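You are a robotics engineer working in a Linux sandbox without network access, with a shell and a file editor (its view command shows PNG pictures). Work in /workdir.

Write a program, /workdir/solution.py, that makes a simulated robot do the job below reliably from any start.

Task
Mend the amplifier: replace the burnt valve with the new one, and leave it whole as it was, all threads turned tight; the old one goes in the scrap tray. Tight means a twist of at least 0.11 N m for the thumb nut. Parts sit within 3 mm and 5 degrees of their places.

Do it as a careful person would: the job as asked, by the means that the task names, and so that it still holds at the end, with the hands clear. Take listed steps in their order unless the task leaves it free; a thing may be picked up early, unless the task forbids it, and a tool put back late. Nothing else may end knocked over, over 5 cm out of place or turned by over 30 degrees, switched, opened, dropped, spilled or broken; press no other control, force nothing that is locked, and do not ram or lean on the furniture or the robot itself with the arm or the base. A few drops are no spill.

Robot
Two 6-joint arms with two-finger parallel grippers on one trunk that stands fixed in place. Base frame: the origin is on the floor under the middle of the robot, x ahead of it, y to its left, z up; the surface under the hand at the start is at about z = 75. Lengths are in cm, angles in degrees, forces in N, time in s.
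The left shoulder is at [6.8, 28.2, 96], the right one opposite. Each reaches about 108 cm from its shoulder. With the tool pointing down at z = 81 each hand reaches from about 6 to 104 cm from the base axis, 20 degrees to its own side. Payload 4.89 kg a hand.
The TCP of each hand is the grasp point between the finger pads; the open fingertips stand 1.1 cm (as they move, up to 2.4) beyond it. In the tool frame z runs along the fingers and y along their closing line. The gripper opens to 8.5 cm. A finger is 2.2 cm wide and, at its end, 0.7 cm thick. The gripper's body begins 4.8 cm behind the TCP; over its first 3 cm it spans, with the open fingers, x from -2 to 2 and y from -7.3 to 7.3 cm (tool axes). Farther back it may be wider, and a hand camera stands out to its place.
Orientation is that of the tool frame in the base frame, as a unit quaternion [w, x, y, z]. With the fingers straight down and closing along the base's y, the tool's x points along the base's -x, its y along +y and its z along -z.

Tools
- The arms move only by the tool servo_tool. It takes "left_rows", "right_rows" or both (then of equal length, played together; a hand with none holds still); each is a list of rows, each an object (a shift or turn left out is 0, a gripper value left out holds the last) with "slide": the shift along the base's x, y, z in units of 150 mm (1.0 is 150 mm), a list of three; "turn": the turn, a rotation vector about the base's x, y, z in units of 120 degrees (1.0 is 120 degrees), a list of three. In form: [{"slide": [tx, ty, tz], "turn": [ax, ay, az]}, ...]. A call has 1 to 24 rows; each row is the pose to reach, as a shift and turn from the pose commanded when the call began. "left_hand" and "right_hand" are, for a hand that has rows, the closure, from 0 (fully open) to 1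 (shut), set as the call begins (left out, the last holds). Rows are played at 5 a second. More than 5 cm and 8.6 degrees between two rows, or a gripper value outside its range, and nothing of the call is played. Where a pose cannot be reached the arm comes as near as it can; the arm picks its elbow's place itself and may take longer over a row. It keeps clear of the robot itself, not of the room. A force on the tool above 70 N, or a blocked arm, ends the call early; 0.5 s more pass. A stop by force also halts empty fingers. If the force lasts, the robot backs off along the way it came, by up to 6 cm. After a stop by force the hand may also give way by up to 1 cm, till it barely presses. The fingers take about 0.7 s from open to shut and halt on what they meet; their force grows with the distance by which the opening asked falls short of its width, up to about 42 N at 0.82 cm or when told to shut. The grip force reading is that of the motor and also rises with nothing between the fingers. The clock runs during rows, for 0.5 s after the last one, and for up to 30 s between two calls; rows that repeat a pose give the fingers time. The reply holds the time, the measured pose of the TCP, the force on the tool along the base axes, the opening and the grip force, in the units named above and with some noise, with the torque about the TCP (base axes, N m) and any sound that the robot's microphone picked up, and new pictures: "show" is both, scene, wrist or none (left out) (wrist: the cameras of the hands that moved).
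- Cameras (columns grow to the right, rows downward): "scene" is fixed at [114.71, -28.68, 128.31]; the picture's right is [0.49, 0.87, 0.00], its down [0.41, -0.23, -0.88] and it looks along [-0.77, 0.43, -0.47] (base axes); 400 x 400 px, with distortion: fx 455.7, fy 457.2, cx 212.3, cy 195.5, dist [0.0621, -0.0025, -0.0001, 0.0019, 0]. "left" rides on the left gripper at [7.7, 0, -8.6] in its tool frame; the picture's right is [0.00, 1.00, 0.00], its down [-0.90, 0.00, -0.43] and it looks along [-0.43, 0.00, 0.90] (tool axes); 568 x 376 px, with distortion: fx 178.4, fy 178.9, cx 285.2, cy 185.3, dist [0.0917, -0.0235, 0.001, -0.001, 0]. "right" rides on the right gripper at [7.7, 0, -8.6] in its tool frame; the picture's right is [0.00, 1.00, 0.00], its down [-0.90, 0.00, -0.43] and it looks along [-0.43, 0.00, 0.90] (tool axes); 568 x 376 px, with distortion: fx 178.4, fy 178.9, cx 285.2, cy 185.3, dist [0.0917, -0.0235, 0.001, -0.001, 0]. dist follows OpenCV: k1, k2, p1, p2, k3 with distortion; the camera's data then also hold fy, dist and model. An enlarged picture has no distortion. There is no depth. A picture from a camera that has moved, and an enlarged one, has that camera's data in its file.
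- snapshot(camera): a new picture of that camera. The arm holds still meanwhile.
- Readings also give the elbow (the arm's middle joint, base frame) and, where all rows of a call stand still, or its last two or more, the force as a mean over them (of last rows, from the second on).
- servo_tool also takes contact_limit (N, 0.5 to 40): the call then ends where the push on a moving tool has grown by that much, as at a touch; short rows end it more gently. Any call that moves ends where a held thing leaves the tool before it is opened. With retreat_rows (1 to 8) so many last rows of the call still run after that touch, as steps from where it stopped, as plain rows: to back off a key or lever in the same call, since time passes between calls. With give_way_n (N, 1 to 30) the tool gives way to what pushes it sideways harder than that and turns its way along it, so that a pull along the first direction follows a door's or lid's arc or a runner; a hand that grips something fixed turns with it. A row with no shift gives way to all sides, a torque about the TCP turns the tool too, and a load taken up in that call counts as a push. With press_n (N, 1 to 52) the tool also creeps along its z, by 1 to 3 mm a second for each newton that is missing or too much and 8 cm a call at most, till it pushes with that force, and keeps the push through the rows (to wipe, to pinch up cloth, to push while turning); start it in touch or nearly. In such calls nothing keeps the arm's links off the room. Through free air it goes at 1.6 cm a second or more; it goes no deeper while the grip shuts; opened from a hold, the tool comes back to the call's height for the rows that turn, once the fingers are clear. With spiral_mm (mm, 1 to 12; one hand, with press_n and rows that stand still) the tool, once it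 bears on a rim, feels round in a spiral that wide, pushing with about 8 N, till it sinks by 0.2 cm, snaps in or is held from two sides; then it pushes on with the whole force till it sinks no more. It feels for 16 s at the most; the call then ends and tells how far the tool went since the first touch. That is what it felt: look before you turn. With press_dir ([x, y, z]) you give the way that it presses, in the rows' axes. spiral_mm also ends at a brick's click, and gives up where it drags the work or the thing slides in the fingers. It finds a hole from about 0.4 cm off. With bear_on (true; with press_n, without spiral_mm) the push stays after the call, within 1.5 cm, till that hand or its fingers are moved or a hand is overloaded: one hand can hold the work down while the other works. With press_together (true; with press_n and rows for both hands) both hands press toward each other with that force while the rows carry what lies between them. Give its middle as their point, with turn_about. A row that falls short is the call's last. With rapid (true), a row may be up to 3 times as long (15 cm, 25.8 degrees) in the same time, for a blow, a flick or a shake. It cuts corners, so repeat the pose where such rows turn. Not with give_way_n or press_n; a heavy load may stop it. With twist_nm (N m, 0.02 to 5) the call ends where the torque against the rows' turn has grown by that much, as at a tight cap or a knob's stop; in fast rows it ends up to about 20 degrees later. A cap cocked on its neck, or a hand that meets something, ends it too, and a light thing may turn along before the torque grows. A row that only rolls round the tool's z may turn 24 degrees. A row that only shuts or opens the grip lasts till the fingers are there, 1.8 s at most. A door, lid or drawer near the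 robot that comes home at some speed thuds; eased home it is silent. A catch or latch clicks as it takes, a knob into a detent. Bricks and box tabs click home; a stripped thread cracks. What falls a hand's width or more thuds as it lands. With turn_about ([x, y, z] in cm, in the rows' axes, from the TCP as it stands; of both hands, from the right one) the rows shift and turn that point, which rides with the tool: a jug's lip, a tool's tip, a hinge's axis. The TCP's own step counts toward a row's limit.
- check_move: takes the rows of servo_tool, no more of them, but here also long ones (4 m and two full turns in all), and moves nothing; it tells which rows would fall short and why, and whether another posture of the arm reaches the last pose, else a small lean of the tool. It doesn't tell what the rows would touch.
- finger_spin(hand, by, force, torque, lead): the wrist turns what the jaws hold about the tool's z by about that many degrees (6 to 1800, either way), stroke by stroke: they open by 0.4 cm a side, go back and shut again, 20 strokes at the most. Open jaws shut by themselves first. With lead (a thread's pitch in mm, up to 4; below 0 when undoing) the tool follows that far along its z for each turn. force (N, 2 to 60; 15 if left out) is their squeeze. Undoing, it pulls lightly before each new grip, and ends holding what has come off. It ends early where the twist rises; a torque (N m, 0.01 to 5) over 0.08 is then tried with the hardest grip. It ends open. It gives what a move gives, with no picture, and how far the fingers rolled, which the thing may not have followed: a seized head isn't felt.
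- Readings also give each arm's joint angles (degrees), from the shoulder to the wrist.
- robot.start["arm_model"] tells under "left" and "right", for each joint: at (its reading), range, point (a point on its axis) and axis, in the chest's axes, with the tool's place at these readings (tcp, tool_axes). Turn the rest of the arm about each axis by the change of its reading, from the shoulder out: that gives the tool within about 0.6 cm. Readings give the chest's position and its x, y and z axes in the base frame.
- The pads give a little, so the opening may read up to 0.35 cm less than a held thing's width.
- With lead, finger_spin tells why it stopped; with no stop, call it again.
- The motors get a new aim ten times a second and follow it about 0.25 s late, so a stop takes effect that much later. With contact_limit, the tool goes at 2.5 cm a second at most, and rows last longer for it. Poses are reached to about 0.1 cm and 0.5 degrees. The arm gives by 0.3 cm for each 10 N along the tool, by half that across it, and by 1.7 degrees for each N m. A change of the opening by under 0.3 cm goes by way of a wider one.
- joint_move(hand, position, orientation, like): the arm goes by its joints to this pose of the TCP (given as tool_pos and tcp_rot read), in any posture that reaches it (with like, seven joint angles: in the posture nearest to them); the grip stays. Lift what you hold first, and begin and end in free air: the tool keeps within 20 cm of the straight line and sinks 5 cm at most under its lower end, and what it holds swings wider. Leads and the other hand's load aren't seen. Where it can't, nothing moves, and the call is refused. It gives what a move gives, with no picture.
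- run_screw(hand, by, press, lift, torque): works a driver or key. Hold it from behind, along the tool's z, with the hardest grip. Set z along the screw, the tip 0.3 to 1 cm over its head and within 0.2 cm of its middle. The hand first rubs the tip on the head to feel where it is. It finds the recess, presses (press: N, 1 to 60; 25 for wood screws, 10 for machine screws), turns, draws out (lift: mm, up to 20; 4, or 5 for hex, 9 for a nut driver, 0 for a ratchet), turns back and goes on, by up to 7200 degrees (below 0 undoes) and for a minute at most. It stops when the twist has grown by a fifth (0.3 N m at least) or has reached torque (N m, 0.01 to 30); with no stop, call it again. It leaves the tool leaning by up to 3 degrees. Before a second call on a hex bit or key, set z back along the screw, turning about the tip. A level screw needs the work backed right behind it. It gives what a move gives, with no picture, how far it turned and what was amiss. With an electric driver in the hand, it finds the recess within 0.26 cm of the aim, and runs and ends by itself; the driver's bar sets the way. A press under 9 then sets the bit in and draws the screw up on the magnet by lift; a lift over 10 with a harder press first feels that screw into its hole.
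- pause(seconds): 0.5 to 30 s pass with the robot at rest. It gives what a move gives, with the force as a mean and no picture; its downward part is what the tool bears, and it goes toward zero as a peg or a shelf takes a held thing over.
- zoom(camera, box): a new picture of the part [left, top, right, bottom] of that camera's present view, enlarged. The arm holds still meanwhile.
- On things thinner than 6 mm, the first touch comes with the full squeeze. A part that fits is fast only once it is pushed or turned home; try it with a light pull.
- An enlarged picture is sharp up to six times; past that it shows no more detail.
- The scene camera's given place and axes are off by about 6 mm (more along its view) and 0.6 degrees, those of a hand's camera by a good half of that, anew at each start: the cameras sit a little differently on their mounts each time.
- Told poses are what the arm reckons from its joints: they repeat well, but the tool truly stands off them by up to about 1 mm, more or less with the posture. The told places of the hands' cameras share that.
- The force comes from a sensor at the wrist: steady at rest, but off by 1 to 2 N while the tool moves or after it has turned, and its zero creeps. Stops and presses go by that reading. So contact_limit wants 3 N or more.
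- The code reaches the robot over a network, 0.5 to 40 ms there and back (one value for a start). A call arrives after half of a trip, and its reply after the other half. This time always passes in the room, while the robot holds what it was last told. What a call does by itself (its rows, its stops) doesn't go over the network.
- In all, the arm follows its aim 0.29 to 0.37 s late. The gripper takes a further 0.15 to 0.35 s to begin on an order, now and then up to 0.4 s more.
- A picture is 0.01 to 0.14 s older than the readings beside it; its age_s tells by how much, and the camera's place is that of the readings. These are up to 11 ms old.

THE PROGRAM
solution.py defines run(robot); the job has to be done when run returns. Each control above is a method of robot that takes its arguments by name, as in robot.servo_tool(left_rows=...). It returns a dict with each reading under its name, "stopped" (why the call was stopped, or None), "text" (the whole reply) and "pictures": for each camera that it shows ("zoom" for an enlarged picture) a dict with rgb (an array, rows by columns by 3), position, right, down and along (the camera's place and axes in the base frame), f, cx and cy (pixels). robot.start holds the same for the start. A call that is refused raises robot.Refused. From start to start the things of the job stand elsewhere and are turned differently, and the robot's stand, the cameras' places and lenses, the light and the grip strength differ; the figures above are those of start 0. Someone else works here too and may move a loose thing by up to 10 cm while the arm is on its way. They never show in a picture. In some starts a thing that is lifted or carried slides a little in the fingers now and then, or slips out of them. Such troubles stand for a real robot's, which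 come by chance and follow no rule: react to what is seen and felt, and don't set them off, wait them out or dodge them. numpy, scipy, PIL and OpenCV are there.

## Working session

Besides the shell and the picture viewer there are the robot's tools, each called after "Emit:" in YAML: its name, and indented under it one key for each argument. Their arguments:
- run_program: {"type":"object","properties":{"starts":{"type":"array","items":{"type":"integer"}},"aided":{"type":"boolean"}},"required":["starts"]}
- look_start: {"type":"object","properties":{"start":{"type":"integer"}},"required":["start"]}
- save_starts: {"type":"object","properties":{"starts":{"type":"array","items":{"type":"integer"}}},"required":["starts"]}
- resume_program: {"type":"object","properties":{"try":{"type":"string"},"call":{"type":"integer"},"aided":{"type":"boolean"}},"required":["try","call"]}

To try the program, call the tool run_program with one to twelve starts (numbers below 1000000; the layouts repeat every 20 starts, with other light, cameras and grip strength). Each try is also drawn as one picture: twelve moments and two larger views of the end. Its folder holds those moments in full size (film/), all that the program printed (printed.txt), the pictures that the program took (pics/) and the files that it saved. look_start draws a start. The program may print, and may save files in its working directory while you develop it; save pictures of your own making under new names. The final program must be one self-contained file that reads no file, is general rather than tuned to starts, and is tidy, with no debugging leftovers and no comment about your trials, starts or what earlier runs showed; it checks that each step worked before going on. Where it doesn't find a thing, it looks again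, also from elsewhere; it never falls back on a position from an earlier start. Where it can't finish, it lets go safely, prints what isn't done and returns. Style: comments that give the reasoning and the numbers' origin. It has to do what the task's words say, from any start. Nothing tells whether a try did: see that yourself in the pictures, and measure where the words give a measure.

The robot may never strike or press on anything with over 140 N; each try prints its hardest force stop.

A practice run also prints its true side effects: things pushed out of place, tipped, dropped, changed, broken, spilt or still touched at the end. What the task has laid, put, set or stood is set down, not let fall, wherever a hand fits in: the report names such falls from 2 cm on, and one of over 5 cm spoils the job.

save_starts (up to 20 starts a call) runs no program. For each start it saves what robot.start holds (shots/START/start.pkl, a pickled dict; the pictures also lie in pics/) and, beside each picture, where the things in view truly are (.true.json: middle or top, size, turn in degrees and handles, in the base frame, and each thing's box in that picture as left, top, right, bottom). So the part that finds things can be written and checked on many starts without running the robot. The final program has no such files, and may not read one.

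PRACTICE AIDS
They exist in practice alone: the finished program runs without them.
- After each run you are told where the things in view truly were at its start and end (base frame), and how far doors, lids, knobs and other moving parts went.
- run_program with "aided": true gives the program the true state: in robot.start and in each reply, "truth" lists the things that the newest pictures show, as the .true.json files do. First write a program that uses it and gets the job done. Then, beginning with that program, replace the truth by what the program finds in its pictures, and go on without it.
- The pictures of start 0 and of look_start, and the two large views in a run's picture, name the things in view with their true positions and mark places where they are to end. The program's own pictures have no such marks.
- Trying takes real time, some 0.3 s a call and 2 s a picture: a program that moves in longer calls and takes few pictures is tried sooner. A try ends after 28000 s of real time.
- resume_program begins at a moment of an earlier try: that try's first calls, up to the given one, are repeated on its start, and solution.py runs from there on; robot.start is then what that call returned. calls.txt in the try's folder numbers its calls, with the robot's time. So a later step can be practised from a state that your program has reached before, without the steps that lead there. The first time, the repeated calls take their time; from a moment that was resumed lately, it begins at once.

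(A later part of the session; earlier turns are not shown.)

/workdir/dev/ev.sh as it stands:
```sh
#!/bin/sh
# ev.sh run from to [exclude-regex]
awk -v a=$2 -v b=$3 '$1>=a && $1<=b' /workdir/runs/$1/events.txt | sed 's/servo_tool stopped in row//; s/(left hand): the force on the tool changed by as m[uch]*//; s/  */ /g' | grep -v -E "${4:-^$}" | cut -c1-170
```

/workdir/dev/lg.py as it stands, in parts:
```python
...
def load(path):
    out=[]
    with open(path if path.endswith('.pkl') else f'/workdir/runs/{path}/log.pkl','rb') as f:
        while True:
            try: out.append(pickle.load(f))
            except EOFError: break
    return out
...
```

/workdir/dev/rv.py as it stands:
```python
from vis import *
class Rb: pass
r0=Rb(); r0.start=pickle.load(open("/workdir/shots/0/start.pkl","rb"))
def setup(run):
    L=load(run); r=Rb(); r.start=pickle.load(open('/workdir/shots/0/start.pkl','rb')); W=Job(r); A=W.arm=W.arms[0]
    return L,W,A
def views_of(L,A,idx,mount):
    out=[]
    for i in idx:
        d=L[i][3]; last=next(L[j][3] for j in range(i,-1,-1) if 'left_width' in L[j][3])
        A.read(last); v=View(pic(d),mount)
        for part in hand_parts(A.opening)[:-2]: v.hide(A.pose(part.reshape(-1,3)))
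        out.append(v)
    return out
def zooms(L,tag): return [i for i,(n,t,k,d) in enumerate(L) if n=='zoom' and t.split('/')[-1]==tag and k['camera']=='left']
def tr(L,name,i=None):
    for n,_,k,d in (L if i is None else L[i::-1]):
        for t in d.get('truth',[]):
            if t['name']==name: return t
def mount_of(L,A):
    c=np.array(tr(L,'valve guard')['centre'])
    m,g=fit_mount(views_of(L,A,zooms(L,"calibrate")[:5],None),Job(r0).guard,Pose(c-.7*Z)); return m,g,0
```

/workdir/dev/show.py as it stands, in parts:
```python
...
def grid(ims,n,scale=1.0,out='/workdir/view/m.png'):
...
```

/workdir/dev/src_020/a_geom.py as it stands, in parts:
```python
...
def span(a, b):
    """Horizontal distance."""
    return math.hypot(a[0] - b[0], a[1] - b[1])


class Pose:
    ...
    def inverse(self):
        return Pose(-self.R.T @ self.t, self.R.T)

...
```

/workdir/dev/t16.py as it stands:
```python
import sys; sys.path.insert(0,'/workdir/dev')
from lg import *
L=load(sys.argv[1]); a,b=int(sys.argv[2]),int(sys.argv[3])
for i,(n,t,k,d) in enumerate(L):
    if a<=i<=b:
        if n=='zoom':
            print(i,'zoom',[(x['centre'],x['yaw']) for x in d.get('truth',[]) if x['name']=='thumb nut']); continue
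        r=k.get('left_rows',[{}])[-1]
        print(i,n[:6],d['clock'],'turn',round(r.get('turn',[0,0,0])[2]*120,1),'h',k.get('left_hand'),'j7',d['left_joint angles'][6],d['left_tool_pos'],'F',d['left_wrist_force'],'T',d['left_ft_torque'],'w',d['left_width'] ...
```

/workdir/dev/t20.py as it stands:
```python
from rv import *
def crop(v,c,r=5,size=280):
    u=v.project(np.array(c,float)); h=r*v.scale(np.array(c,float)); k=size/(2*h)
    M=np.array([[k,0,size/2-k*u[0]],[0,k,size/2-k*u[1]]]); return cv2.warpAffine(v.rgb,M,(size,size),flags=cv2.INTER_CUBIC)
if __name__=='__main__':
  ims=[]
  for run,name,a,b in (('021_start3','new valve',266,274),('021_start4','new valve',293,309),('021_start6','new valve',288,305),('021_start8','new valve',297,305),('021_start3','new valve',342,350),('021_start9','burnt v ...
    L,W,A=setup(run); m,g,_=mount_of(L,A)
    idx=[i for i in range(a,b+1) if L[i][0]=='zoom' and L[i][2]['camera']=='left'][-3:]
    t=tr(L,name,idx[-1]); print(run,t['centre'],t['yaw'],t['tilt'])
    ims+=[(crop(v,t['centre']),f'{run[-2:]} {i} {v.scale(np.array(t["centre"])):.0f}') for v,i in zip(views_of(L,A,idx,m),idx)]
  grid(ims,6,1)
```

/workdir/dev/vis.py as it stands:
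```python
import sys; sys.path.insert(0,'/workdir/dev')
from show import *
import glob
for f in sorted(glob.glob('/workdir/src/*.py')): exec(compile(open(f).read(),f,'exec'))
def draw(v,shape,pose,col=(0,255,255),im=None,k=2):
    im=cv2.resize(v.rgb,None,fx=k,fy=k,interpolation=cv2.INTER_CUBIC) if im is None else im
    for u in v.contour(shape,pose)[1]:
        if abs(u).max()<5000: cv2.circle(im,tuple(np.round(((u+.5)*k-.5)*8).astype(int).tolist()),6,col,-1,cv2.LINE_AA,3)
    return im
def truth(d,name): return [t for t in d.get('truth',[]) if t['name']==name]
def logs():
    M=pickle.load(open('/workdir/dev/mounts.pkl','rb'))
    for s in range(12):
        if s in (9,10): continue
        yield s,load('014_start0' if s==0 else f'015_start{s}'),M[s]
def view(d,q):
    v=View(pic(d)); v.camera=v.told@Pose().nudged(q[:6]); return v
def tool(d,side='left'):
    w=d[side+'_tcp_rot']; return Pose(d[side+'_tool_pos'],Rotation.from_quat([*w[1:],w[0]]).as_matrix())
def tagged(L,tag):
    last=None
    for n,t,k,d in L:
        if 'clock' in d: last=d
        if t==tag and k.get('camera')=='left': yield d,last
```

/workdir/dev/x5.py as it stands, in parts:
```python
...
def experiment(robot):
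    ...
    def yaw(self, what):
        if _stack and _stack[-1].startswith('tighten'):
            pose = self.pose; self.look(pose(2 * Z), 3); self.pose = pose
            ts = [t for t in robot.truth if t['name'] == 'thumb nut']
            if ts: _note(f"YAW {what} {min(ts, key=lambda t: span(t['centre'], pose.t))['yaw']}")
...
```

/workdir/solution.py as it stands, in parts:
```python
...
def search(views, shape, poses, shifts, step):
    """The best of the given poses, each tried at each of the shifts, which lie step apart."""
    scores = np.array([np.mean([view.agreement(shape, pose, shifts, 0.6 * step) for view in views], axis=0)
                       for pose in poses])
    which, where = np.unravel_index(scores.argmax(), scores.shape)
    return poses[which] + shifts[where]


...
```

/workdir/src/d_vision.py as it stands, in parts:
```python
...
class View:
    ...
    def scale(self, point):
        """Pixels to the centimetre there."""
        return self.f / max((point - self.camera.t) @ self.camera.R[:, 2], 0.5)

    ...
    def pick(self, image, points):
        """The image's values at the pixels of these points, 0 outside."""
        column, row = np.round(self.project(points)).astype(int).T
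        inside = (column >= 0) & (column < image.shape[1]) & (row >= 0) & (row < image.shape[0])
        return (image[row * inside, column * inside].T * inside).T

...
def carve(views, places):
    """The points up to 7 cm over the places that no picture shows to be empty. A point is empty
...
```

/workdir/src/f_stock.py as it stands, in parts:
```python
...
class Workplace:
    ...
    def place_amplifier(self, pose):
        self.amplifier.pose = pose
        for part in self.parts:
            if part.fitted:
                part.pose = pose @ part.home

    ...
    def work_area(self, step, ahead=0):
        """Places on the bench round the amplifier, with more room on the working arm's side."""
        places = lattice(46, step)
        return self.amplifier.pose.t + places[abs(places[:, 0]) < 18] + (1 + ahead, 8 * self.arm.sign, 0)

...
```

```bash
cd /workdir; sh dev/ev.sh 022_start36 385 450 'fit|best|withdraw|inspect' | cut -c1-125 | head -20; python dev/t16.py 022_start36 246 254 | cut -c1-200; cat > dev/t21.py <<'E'
import sys; sys.path.insert(0,'/workdir/dev')
from lg import *
L=load(sys.argv[1]); last=None
for i,(n,t,k,d) in enumerate(L):
    if int(sys.argv[2])<=i<=int(sys.argv[3]) and n=='zoom':
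        s=[(x['name'][:5],x['centre'],x['yaw'],x['tilt']) for x in d.get('truth',[]) if x['name'] in sys.argv[4:]]
        if s!=last: print(i,t[-22:],s); last=s
E
python dev/t21.py 022_start36 215 450 "screening can" "new valve"
```

```text
 385 1038.0 = held [0.01 0.01 6.90 y90.0 t179.7] slant 0.2 ERR can [-0.01 -0.01 0.14] tilt 0.1/1
 385 1038.0 seat can 0.80 8 
 385 1038.0 = [75.94 2.92 86.11 y90.2 t179.7]
 385 1038.0 sight [0. 0. 6.] [75.94 2.92 86.11 y90.2 t179.7] [5. 0. 0.]
 388 1045.4 = [ 0.08 -0.01 -0. ]
 389 1047.0 check_hold 
 390 1047.0 = held [0.01 0.01 6.89 y90.0 t179.7] slant 0.2 ERR can [ 0.03 -0.02 0.1 ] tilt 0.1/1
 395 1060.3 ! 19 ['heard: snap'] pos [76.02, 2.92, 86.18] F [0.1, 0.9, 0.6] T 0.01 w 2.96
 396 1061.6 confirm can
 406 1074.4 = True [76.00 2.97 79.22 y-2.6 t0.0] ERR can [ 0. -0.03 0.03] tilt 0.0/0
 406 1074.4 take guard
 406 1074.4 = [72.01 43.98 77.42 y-89.9 t180.0]
 409 1086.6 glance guard
 410 1086.6 = [71.97 44.01 75.01 y0.1 t0.0] ERR guard [-0.03 0.01 0.06] tilt 0.0/0
 412 1089.9 glance guard
 413 1089.9 = [71.96 44.01 75.01 y0.1 t0.0] ERR guard [-0.04 0.01 0.06] tilt 0.0/0
 417 1096.5 check_hold 
 418 1096.5 = held [-0.06 0.02 2.34 y-89.9 t179.5] slant 0.3 ERR guard [-0.02 -0.03 0.08] tilt 0.5/1
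 418 1096.5 seat guard 1.20 4 
 418 1096.5 = [75.97 2.91 88.86 y-89.7 t179.5]
246 servo_ 846.9 turn 0.0 h None j7 -69.8 [75.99, 2.84, 97.85] F [-1.6, -2.5, -2.4] T [0.31, -0.25, -0.01] w 2.96 g 25.6  []
247 servo_ 852.0 turn 0.0 h None j7 -69.8 [76.01, 2.87, 87.26] F [0.5, 0.4, 0.6] T [-0.07, 0.07, 0.04] w 2.96 g 24.8  []
248 servo_ 853.3 turn 0.0 h None j7 -69.8 [76.01, 2.87, 87.28] F [0.3, 0.5, 0.3] T [-0.09, 0.05, 0.03] w 2.96 g 25.2  []
249 servo_ 854.6 turn -0.4 h None j7 -70.3 [76.01, 2.87, 87.28] F [0.3, 0.4, 0.1] T [-0.08, 0.05, 0.04] w 2.96 g 25.3  []
250 servo_ 855.9 turn 0.1 h None j7 -70.5 [75.94, 2.94, 87.38] F [0.3, 0.1, -0.5] T [-0.03, 0.05, 0.01] w 2.96 g 24.7  []
251 servo_ 857.2 turn 0.1 h None j7 -70.4 [76.03, 2.95, 87.27] F [0.2, 0.3, -0.1] T [-0.05, 0.02, 0.01] w 2.96 g 24.8  []
252 servo_ 859.7 turn 0.1 h None j7 -70.4 [76.04, 2.93, 86.96] F [0.1, -0.4, 1.0] T [0.04, 0.03, 0.01] w 2.96 g 24.9 stopped in row 10 (left hand): the force on the tool changed []
253 servo_ 860.6 turn 0.0 h None j7 -70.4 [76.05, 2.92, 87.25] F [0.1, 0.5, -0.3] T [-0.06, 0.02, -0.02] w 2.96 g 25.1  []
254 servo_ 861.9 turn 0.1 h None j7 -70.4 [76.2, 2.84, 87.28] F [-0.3, 0.5, -0.2] T [-0.07, -0.04, -0.01] w 2.96 g 25.5  []
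222 alve/inspect:new valve [('new v', [76.0, 3.0, 82.1], -90.0, 0), ('scree', [81.9, 38.9, 78.5], 8.0, 0)]
240 check_hold [('new v', [76.0, 3.0, 82.1], -90.0, 0), ('scree', [81.9, 38.9, 94.5], 7.0, 0)]
243 seat:can/sight [('new v', [76.0, 3.0, 82.1], -90.0, 0), ('scree', [76.0, -2.1, 94.4], -103.0, 0)]
245 seat:can/check_hold [('new v', [76.0, 3.0, 82.1], -90.0, 0), ('scree', [76.0, 2.9, 94.4], -103.0, 0)]
378 inspect:amplifier [('new v', [76.0, 3.0, 82.2], -90.0, 1), ('scree', [76.1, 2.9, 94.4], -148.0, 1)]
381 inspect:amplifier [('new v', [76.0, 3.0, 82.2], -90.0, 1), ('scree', [76.0, 2.9, 94.4], -33.0, 1)]
384 inspect:amplifier [('new v', [76.0, 3.0, 82.2], -90.0, 1), ('scree', [76.1, 2.8, 94.4], 82.0, 1)]
388 seat:can/sight [('new v', [76.0, 3.0, 82.2], -90.0, 1), ('scree', [76.0, -2.0, 94.4], -103.0, 1)]
390 seat:can/check_hold [('new v', [76.0, 3.0, 82.2], -90.0, 1), ('scree', [76.0, 3.0, 94.4], -103.0, 1)]
400 onfirm:can/inspect:can [('new v', [76.0, 3.0, 82.2], -90.0, 1), ('scree', [76.0, 3.0, 82.7], -104.0, 0)]
```

```bash
cd /workdir; grep -l spiral dev/*.py dev/src_017/* runs/*/solution.py; grep -n -B3 -A6 spiral dev/ex*.py dev/x*.py dev/base.py | head -60; cat > dev/seats.py <<'E'
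import sys,glob,re
# every seating: offset of each stop from the first aim, and what came of it
for pat in sys.argv[2:]:
  for f in sorted(glob.glob(f'/workdir/runs/{pat}*/events.txt')):
    on=False
    for l in open(f):
        w=l.split()
        if w[2]=='seat' and 'RAISED' not in l and sys.argv[1] in l: on=True; out=[]
        elif on and w[2]=='!':
            m=re.search(r"pos \[(.*?)\] F \[(.*?)\]",l); out.append(m.group(1).replace(', ','/')+('*' if 'snap' in l else ''))
        elif on and (w[2] in('confirm','tighten') or 'RAISED' in l): on=False; print(f.split('/')[-2],len(out),*out[:1],*(['...']+out[-1:] if len(out)>1 else []))
E
python dev/seats.py can 016 017 019 020 022
```

```text
017_start0 6 60.98/13.04/87.0 ... 60.97/12.94/86.19*
019_start0 5 61.15/13.0/87.02 ... 60.99/12.91/86.24*
019_start15 1 80.99/3.06/86.21*
020_start10 1 71.08/12.87/86.24*
020_start12 1 60.99/2.92/86.25*
020_start13 1 66.0/12.97/86.23*
020_start5 1 65.99/12.97/86.21*
020_start7 1 66.09/-1.96/86.15*
022_start21 1 66.0/7.87/86.16*
022_start22 16 75.9/7.95/86.91 ... 76.03/7.88/86.1*
022_start23 1 70.98/18.0/86.17*
022_start24 1 60.99/12.93/86.2*
022_start26 7 75.95/18.27/86.93 ... 75.99/18.05/86.11*
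022_start28 1 61.07/3.11/86.34*
022_start29 1 66.05/-1.98/86.17*
022_start31 1 76.01/13.02/86.21*
022_start34 1 65.97/12.95/86.07*
022_start36 17 76.04/2.93/86.96 ... 76.23/2.76/86.97
022_start36 1 76.02/2.92/86.18*
022_start37 4 61.0/7.85/87.07 ... 60.98/7.94/86.27*
022_start38 17 71.15/2.98/87.06 ... 71.37/2.82/87.01
022_start38 17 71.37/2.83/87.02 ... 71.46/2.67/86.69
022_start38 17 71.36/2.79/86.73 ... 71.51/2.64/86.67
022_start38 0
022_start38 0
022_start38 1 71.48/2.79/87.59
022_start38 0
022_start38 0
022_start38 18 71.06/3.25/86.68 ... 71.26/3.05/86.75
022_start38 17 71.42/2.8/86.69 ... 71.62/2.7/86.69
```

```bash
cd /workdir; sh dev/ev.sh 022_start37 76 112 'fit|best|withdraw|amplif' | cut -c1-150; cat > dev/t22.py <<'E'
from t20 import *
ims=[]
for run,name,a,b,near in (('022_start37','thumb nut',104,111,(55,27,75.7)),('022_start37','thumb nut',750,757,(61,16.5,89)),('021_start1','thumb nut',108,115,(60,24,75.7)),('020_start13','thumb nut',470,477,(72,46,75.7))):
    L,W,A=setup(run); m,g,_=mount_of(L,A)
    idx=[i for i in range(a,b+1) if L[i][0]=='zoom' and L[i][2]['camera']=='left'][-3:]
    t=min(truth(L[idx[-1]][3],name),key=lambda t:span(t['centre'],near)); print(run,t['centre'],t['yaw'],t['tilt'])
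    ims+=[(crop(v,t['centre'],2.5,250),f'{run[-2:]} {i} {v.scale(np.array(t["centre"])):.0f}') for v,i in zip(views_of(L,A,idx,m),idx)]
grid(ims,6,1)
E
cd dev; python t22.py
```

```text
 80 320.1 ! finger_spin it has come off its thread and is still held [] pos [60.96, 16.48, 91.51] F [1.1, -1.8, 1.3] T 0.04 w 2.19
 82 322.6 check_hold 
 83 322.6 = held [0.09 -0.04 2.32 y-39.7 t179.7] slant 0.3 ERR left nut [ 0.04 -0.11 0.13] tilt 0.2/1
 83 322.6 park left nut
 83 322.6 = [56.10 27.97 77.42 y180.0 t179.7]
 83 322.6 set_down [56.10 27.97 77.42 y180.0 t179.7]
 85 327.7 ! 7 (left hand): the held thing left the tool; the comman ['heard: thud'] pos [56.11, 28.0, 93.59] F [-0.8, 0.7, -1.8] T -0.05 w 0.0
 85 327.7 set_down RAISED the left nut slipped out of the fingers
 85 327.7 park RAISED the left nut slipped out of the fingers
 95 342.1 find left nut
 103 354.9 scan 0.1s [55.11 27.35 75.10 y0.0 t0.0] [55.41 26.75 76.58 y180.0 t180.0] [63.70 16.50 80.32 y-132.0 t90.0]
 103 354.9 inspect left nut [55.11 27.35 75.10 y0.0 t0.0]
 111 364.4 = True [55.23 27.40 75.09 y-4.8 t0.0] ERR left nut [ 0.03 -0. 0.13] tilt 0.0/180
 111 364.4 take left nut
 111 364.4 = [55.23 27.40 77.69 y85.2 t180.0]
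022_start37 [55.2, 27.4, 75.7] 170.0 180
022_start37 [62.0, 16.6, 89.2] 173.0 140
021_start1 [60.7, 24.3, 75.7] -74.0 0
020_start13 [72.6, 46.8, 75.7] 127.0 0
```

View /workdir/view/m.png

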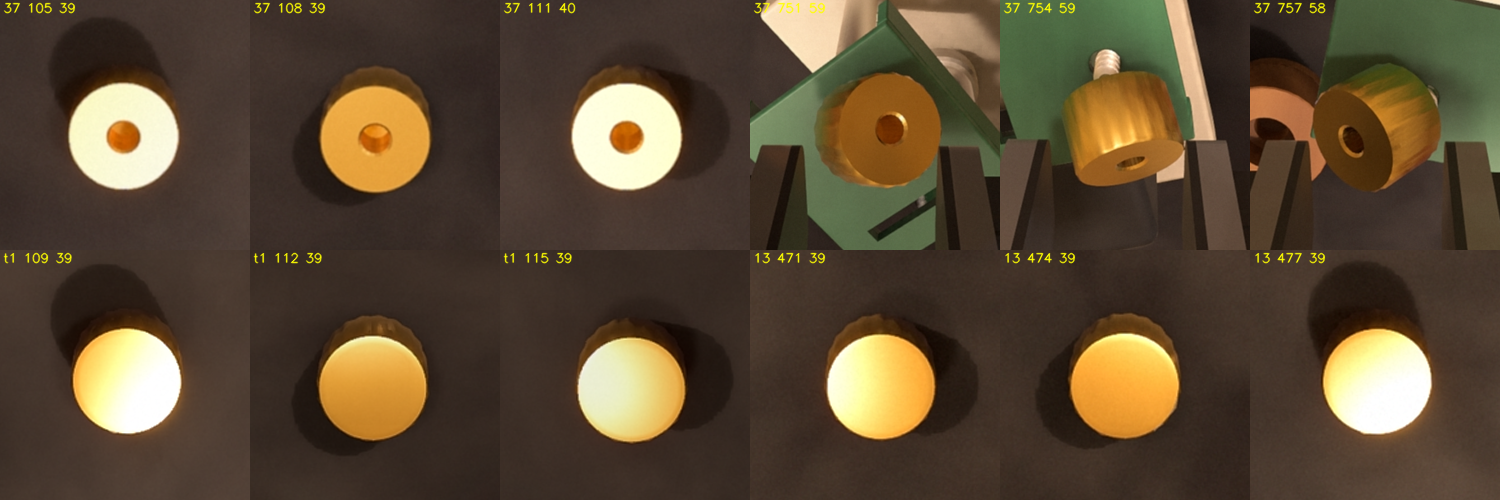

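```bash
cd /workdir; cat > dev/t23.py <<'E'
from rv import *
ims=[]
for run in sys.argv[1:]:
    L,W,A=setup(run); m,g,_=mount_of(L,A); amp=g@W.guard.home.inverse(); W.place_amplifier(amp); W.bench=amp.t[2]
    V=views_of(L,A,zooms(L,'survey')[:9],m)
    k=6; us,vs=np.meshgrid(np.arange(28,-26,-1/k),np.arange(58,-42,-1/k),indexing='ij')
    P=amp(np.c_[us.ravel(),vs.ravel(),0*us.ravel()])
    S=np.array([np.where(v.pick(v.open,P)[:,None]>0,v.pick(v.rgb,P).astype(float),np.nan) for v in V])
    im=np.nan_to_num(np.nanmedian(S,0)).reshape(*us.shape,3); im=np.clip(im*1.5,0,255).astype(np.uint8)
    for u in range(-20,30,10):
        for v in range(-40,60,10): cv2.drawMarker(im,(int((58-v)*k),int((28-u)*k)),(0,255,255),0,8 if u or v else 20)
    pts=carve(V,W.work_area(.5)); H=np.zeros(us.shape,np.uint8)
    for q in amp.inverse()(pts):
        x,y=int((58-q[1])*k),int((28-q[0])*k); H[y-1:y+2,x-1:x+2]=np.maximum(H[y-1:y+2,x-1:x+2],60+q[2]*27)
    ims+=[(im,run),(H,'')]
grid(ims,2,1)
E
cd dev; python t23.py 022_start29 022_start34 022_start26 2>&1 | grep -v -i warn | head
```

```text
  im=np.nan_to_num(np.nanmedian(S,0)).reshape(*us.shape,3); im=np.clip(im*1.5,0,255).astype(np.uint8)
```

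View /workdir/view/m.png

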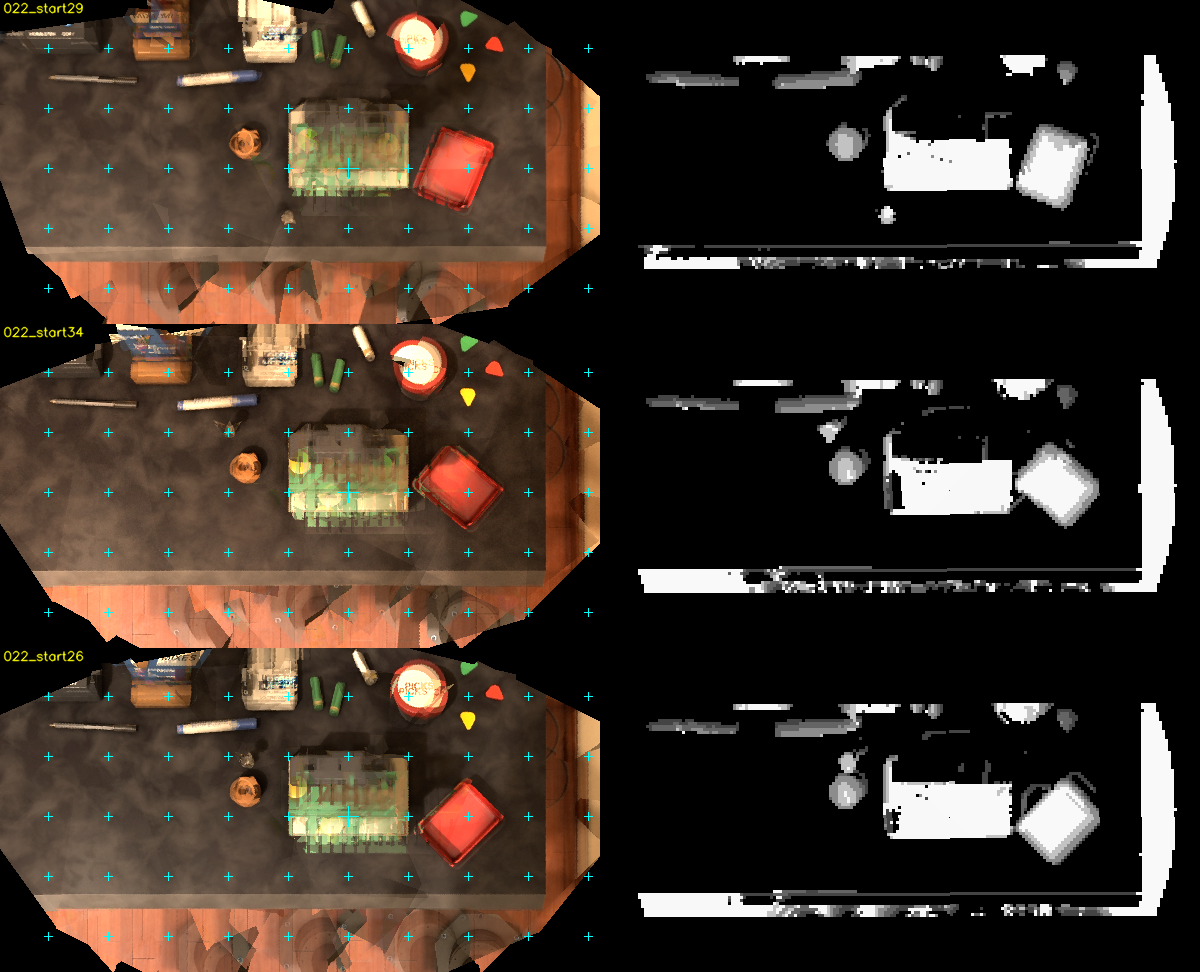

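```bash
cd /workdir && wc -l src/*.py && cat src/a_geom.py src/b_shapes.py src/c_things.py
```

```text
   81 src/a_geom.py
   71 src/b_shapes.py
   99 src/c_things.py
  222 src/d_vision.py
  157 src/e_arm.py
  231 src/f_stock.py
  400 src/g_job.py
 1261 total
import contextlib
import itertools
import math

import cv2
import numpy as np
from scipy.optimize import least_squares
from scipy.spatial import cKDTree
from scipy.spatial.transform import Rotation

X, Y, Z = np.eye(3)


def unit(v):
    return v / np.maximum(np.linalg.norm(v, axis=-1, keepdims=True), 1e-9)


def wrap(degrees):
    return (degrees + 180) % 360 - 180


def turn(degrees):
    """Rotation matrix of a rotation vector in degrees."""
    return Rotation.from_rotvec(np.array(degrees, float), degrees=True).as_matrix()


def angle(a, b):
    return math.degrees(math.acos(np.clip(unit(a) @ unit(b), -1, 1)))


def heading(v):
    return math.degrees(math.atan2(v[1], v[0]))


def level(v, z=0.0):
    return np.array([v[0], v[1], z])


def span(a, b):
    """Horizontal distance."""
    return math.hypot(a[0] - b[0], a[1] - b[1])


class Pose:
    def __init__(self, t=(0, 0, 0), R=np.eye(3)):
        self.t, self.R = np.array(t, float), R

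    def __call__(self, points):
        return np.asarray(points, float) @ self.R.T + self.t

    def __matmul__(self, other):
        return Pose(self(other.t), self.R @ other.R)

    def __add__(self, shift):
        return Pose(self.t + shift, self.R)

    def __sub__(self, shift):
        return Pose(self.t - shift, self.R)

    def at_height(self, z):
        return Pose(level(self.t, z), self.R)

    def inverse(self):
        return Pose(-self.R.T @ self.t, self.R.T)

    def nudged(self, q):
        """Shifted by q[:3] and turned about its own origin by q[3:], in the outer axes."""
        return Pose(self.t + q[:3], turn(q[3:]) @ self.R)

    def way_to(self, other):
        return np.r_[other.t - self.t, Rotation.from_matrix(other.R @ self.R.T).as_rotvec(degrees=True)]

    @property
    def yaw(self):
        return heading(self.R[:, 0])

    @property
    def tilt(self):
        return angle(self.R[:, 2], Z)


# ---------------------------------------------------------------- shapes

class Shape:
    """Points on the edges of a faceted body: place, direction, the normals of the two faces
    that meet there, and whether the edge shows even when both faces do (a crease)."""

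    def __init__(self, *pieces):
        rows = np.vstack(pieces)
        self.place, self.run, self.face_a, self.face_b = np.split(rows[:, :12], 4, axis=1)
        self.crease = rows[:, 12] > 0

    def contour(self, eye):
        """The points that show as edges from eye, and the normals of their planes of sight."""
        sight = eye - self.place
        a, b = (sight * self.face_a).sum(1) > 0, (sight * self.face_b).sum(1) > 0
        shows = (a != b) | (self.crease & a & b)
        normal = unit(np.cross(self.run[shows], sight[shows]))
        return self.place[shows], normal


def edge(start, end, face_a, face_b, gap, crease=False):
    start, end = np.array(start, float), np.array(end, float)
    n = max(1, round(np.linalg.norm(end - start) / gap))
    places = start + np.outer((np.arange(n) + 0.5) / n, end - start)
    return np.c_[places, np.tile(np.r_[unit(end - start), face_a, face_b, crease], (n, 1))]


def rim(half_x, half_y, z, face, gap, at=(0, 0), hollow=False):
    """The four edges round a level rectangular face, or round a hole in it."""
    centre, rows = np.r_[at, z], []
    for out, along in ((half_x * X, half_y * Y), (half_y * Y, half_x * X)):
        for side in (out, -out):
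            wall = unit(-side if hollow else side)
            rows.append(edge(centre + side - along, centre + side + along, face, wall, gap, crease=hollow))
    return np.vstack(rows)


def lathe(profile, creases=(), gap=0.2, facets=40):
    """A turned body. The profile lists (radius, height) with the material on its left."""
    profile = np.array(profile, float)
    slope = unit(np.diff(profile, axis=0))
    normal = np.c_[slope[:, 1], -slope[:, 0]]
    half = math.pi / facets

    def place(rz, a):
        return np.array([rz[0] * math.cos(a), rz[0] * math.sin(a), rz[1]])

    rows = []
    for k, a in enumerate(np.arange(facets) * 2 * half):
        for i in range(1, len(profile) - 1):
            if k % max(1, round(gap / (2 * half * profile[i, 0]))) == 0:
                rows.append(np.r_[place(profile[i], a), place((1, 0), a + math.pi / 2),
                                  place(normal[i - 1], a), place(normal[i], a), i in creases])
        for i in np.flatnonzero(abs(normal[:, 0]) > 0.3):
            rows.append(edge(place(profile[i], a), place(profile[i + 1], a),
                             place(normal[i], a - half), place(normal[i], a + half), gap))
    return np.vstack(rows)


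def shifted(rows, by):
    return rows + np.r_[by, np.zeros(10)]


def block(low, high, gap):
    (x0, y0, z0), (x1, y1, z1) = low, high
    at, half = ((x0 + x1) / 2, (y0 + y1) / 2), ((x1 - x0) / 2, (y1 - y0) / 2)
    uprights = [edge((x, y, z0), (x, y, z1), a * X, b * Y, gap)
                for x, a in ((x0, -1), (x1, 1)) for y, b in ((y0, -1), (y1, 1))]
    return np.vstack([rim(*half, z0, -Z, gap, at), rim(*half, z1, Z, gap, at), *uprights])


# ---------------------------------------------------------------- the things of the job
# Sizes were measured by fitting these shapes to enlarged pictures. Each thing's origin is the
# middle of its foot. The amplifier's lies on the bench under the socket, x to the back.

STUD_AT = 8.5 * Y
HOLE = lathe([(0.6, 1.5), (0.32, 1.5), (0.32, 1.2)], creases=[1], gap=0.12)
PLATE = np.vstack([rim(2.2, 10, 1.5, Z, 0.35), shifted(HOLE, STUD_AT), shifted(HOLE, -STUD_AT),
                   *(edge((x, -10, 0), (x, 10, 0), np.sign(x) * X, -Z, 0.35) for x in (-2.2, 2.2)),
                   *(rim(1.4, 0.2, 1.5, Z, 0.6, (0, 1.2 * k), hollow=True) for k in range(-5, 6))])
KNOB = lathe([(0, 0), (1.07, 0), (1.07, 1.48), (0, 1.48)], creases=[2], gap=0.17)
GUARD = Shape(PLATE)
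NUT = Shape(KNOB)
GUARD_AND_NUTS = Shape(PLATE, shifted(KNOB, 1.5 * Z + STUD_AT), shifted(KNOB, 1.5 * Z - STUD_AT))
CAN = Shape(lathe([(0, 0), (1.44, 0), (1.44, 6.8), (1.3, 7.02), (0.51, 7.02), (0.51, 6.8)],
                  creases=[3, 4], gap=0.25))
GLASS = lathe([(0, 0.6), (0.85, 0.6), (1.04, 0.78), (1.04, 4.47), (0.92, 4.9), (0.62, 5.2), (0.2, 5.33),
               (0, 5.33)], creases=[3])
BURNT = Shape(GLASS)
CLEAR_GLASS = np.vstack([GLASS, lathe([(0, 1.75), (0.93, 1.75), (0.93, 1.8)])])
VALVE = Shape(CLEAR_GLASS)
SEATED_VALVE = Shape(shifted(CLEAR_GLASS, 4.3 * Z))
SOCKET = Shape(lathe([(1.24, 4.2), (1.24, 4.81), (0.63, 4.81), (0.63, 4.2)], creases=[1, 2], gap=0.15))
STUD_END = [(0.25, 13.68), (0.16, 13.89), (0, 13.89)]
STUD = Shape(lathe([(0.25, 13.1), *STUD_END], gap=0.05))
POST = Shape(lathe([(0.5, 9), (0.5, 12.7), (0.25, 12.7), *STUD_END], creases=[1], gap=0.1))
TRAY = Shape(rim(5.5, 4.25, 2.8, Z, 0.4), rim(5.2, 3.95, 2.8, Z, 0.4, hollow=True), rim(5.4, 4.15, 0, -Z, 0.4))
# Chassis and transformers, then power valves and posts, as (lowest corner, highest corner).
CHASSIS = [((-3.23, -9.97, 0.2), (9.26, 9.97, 4.15)), ((4.96, 1.37, 4.15), (8.71, 7.64, 8.3)),
           ((4.96, -7.64, 4.15), (8.71, -1.37, 8.3))]
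UPRIGHTS = [((-r, y - r, 4.15), (r, y + r, top)) for y, r, top in
            ((4.4, 1.2, 11.8), (-4.4, 1.2, 11.8), (8.5, 0.5, 13.9), (-8.5, 0.5, 13.9))]
TRAY_BOXES = [((-5.5, -4.25, 0), (5.5, 4.25, 0.4)),
              *(((x, -4.25, 0), (x + 0.3, 4.25, 2.8)) for x in (-5.5, 5.2)),
              *(((-5.5, y, 0), (5.5, y + 0.3, 2.8)) for y in (-4.25, 3.95))]
AMPLIFIER = Shape(*(block(low, high, 0.4) for low, high in CHASSIS))

BENCH = 75.0   # as the task tells it; the guard's height then gives it exactly
# Tints as lowest hue, highest hue and least saturation. Guard, nuts and tray show hues of about
# 95, 37 and 7 degrees; the mat, at 25, is told from the last two by its saturation of under 0.5.
GREEN, YELLOW, RED = (65, 160, 0.2), (28, 65, 0.5), (-20, 17, 0.55)


class Thing:
    """size: half width, half length and height. sure: the least agreement that proves it is there.
    hold: the height of the point that is gripped, and how far that point lies beyond the TCP.
    home: where it belongs, in the amplifier's frame."""

    def __init__(self, name, shape, size, sure, tint=None, hold=None, home=None, boxes=None):
        self.name, self.shape, self.sure, self.tint, self.hold = name, shape, sure, tint, hold
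        self.radius, self.half_length, self.height = size
        self.boxes = np.array(boxes or [((-size[0], -size[1], 0), size)], float)
        self.extent = math.hypot(max(size[:2]), self.height / 2)
        self.swing = math.degrees(0.15 / self.extent)    # a turn that moves its ends by 0.15 cm
        self.round = self.radius == self.half_length
        self.home = home and Pose(home)
        self.pose = None
        self.fitted = False      # it sits at its home
        self.lost = False        # pose only tells where it was last

    def middle(self, pose=None):
        return (pose or self.pose)(self.height / 2 * Z)

    def corners(self):
        return np.array(list(itertools.product(*zip(self.boxes[:, 0].min(0), self.boxes[:, 1].max(0)))))

    def gap(self, points):
        """Distance of the points from it."""
        inner = self.pose.inverse()(points)[:, None]
        outside = np.maximum(0, np.maximum(self.boxes[:, 0] - inner, inner - self.boxes[:, 1]))
        return np.linalg.norm(outside, axis=2).min(1)

    def top(self, points):
        """Height of its upper face over the points, 0 beside it."""
        inner = self.pose.inverse()(points)[:, None, :2]
        over = ((inner >= self.boxes[:, 0, :2]) & (inner <= self.boxes[:, 1, :2])).all(2)
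        return (over * (self.boxes[:, 1, 2] + self.pose.t[2])).max(1)

    def depth(self, R):
        """How far its lowest point lies under its middle when it is turned by R."""
        if self.round:
            return self.height / 2 * abs(R[2, 2]) + self.radius * math.hypot(R[2, 0], R[2, 1])
        return abs(R[2]) @ (self.radius, self.half_length, self.height / 2)

    def stances(self):
        """The ways in which it may rest on a level surface, near enough for a search."""
        if not self.round:
            # It looks the same from either end, and keeps the end that it had.
            yaws = np.arange(-90, 90, min(10, 50 / self.half_length))
            return [turn(((self.pose.yaw if self.pose else 0) + yaw) * Z) for yaw in yaws]
        if not self.pose:
            return [np.eye(3)]
        lying = [turn(yaw * Z) @ turn(90 * Y) for yaw in range(0, 360, 12)]
        return [np.eye(3), turn(180 * Y), *lying]

    def resting(self, R):
        """Its pose when, turned by R, it rests on a level surface with its middle over the origin."""
        return Pose(self.depth(R) * Z - self.height / 2 * R[:, 2], R)
```

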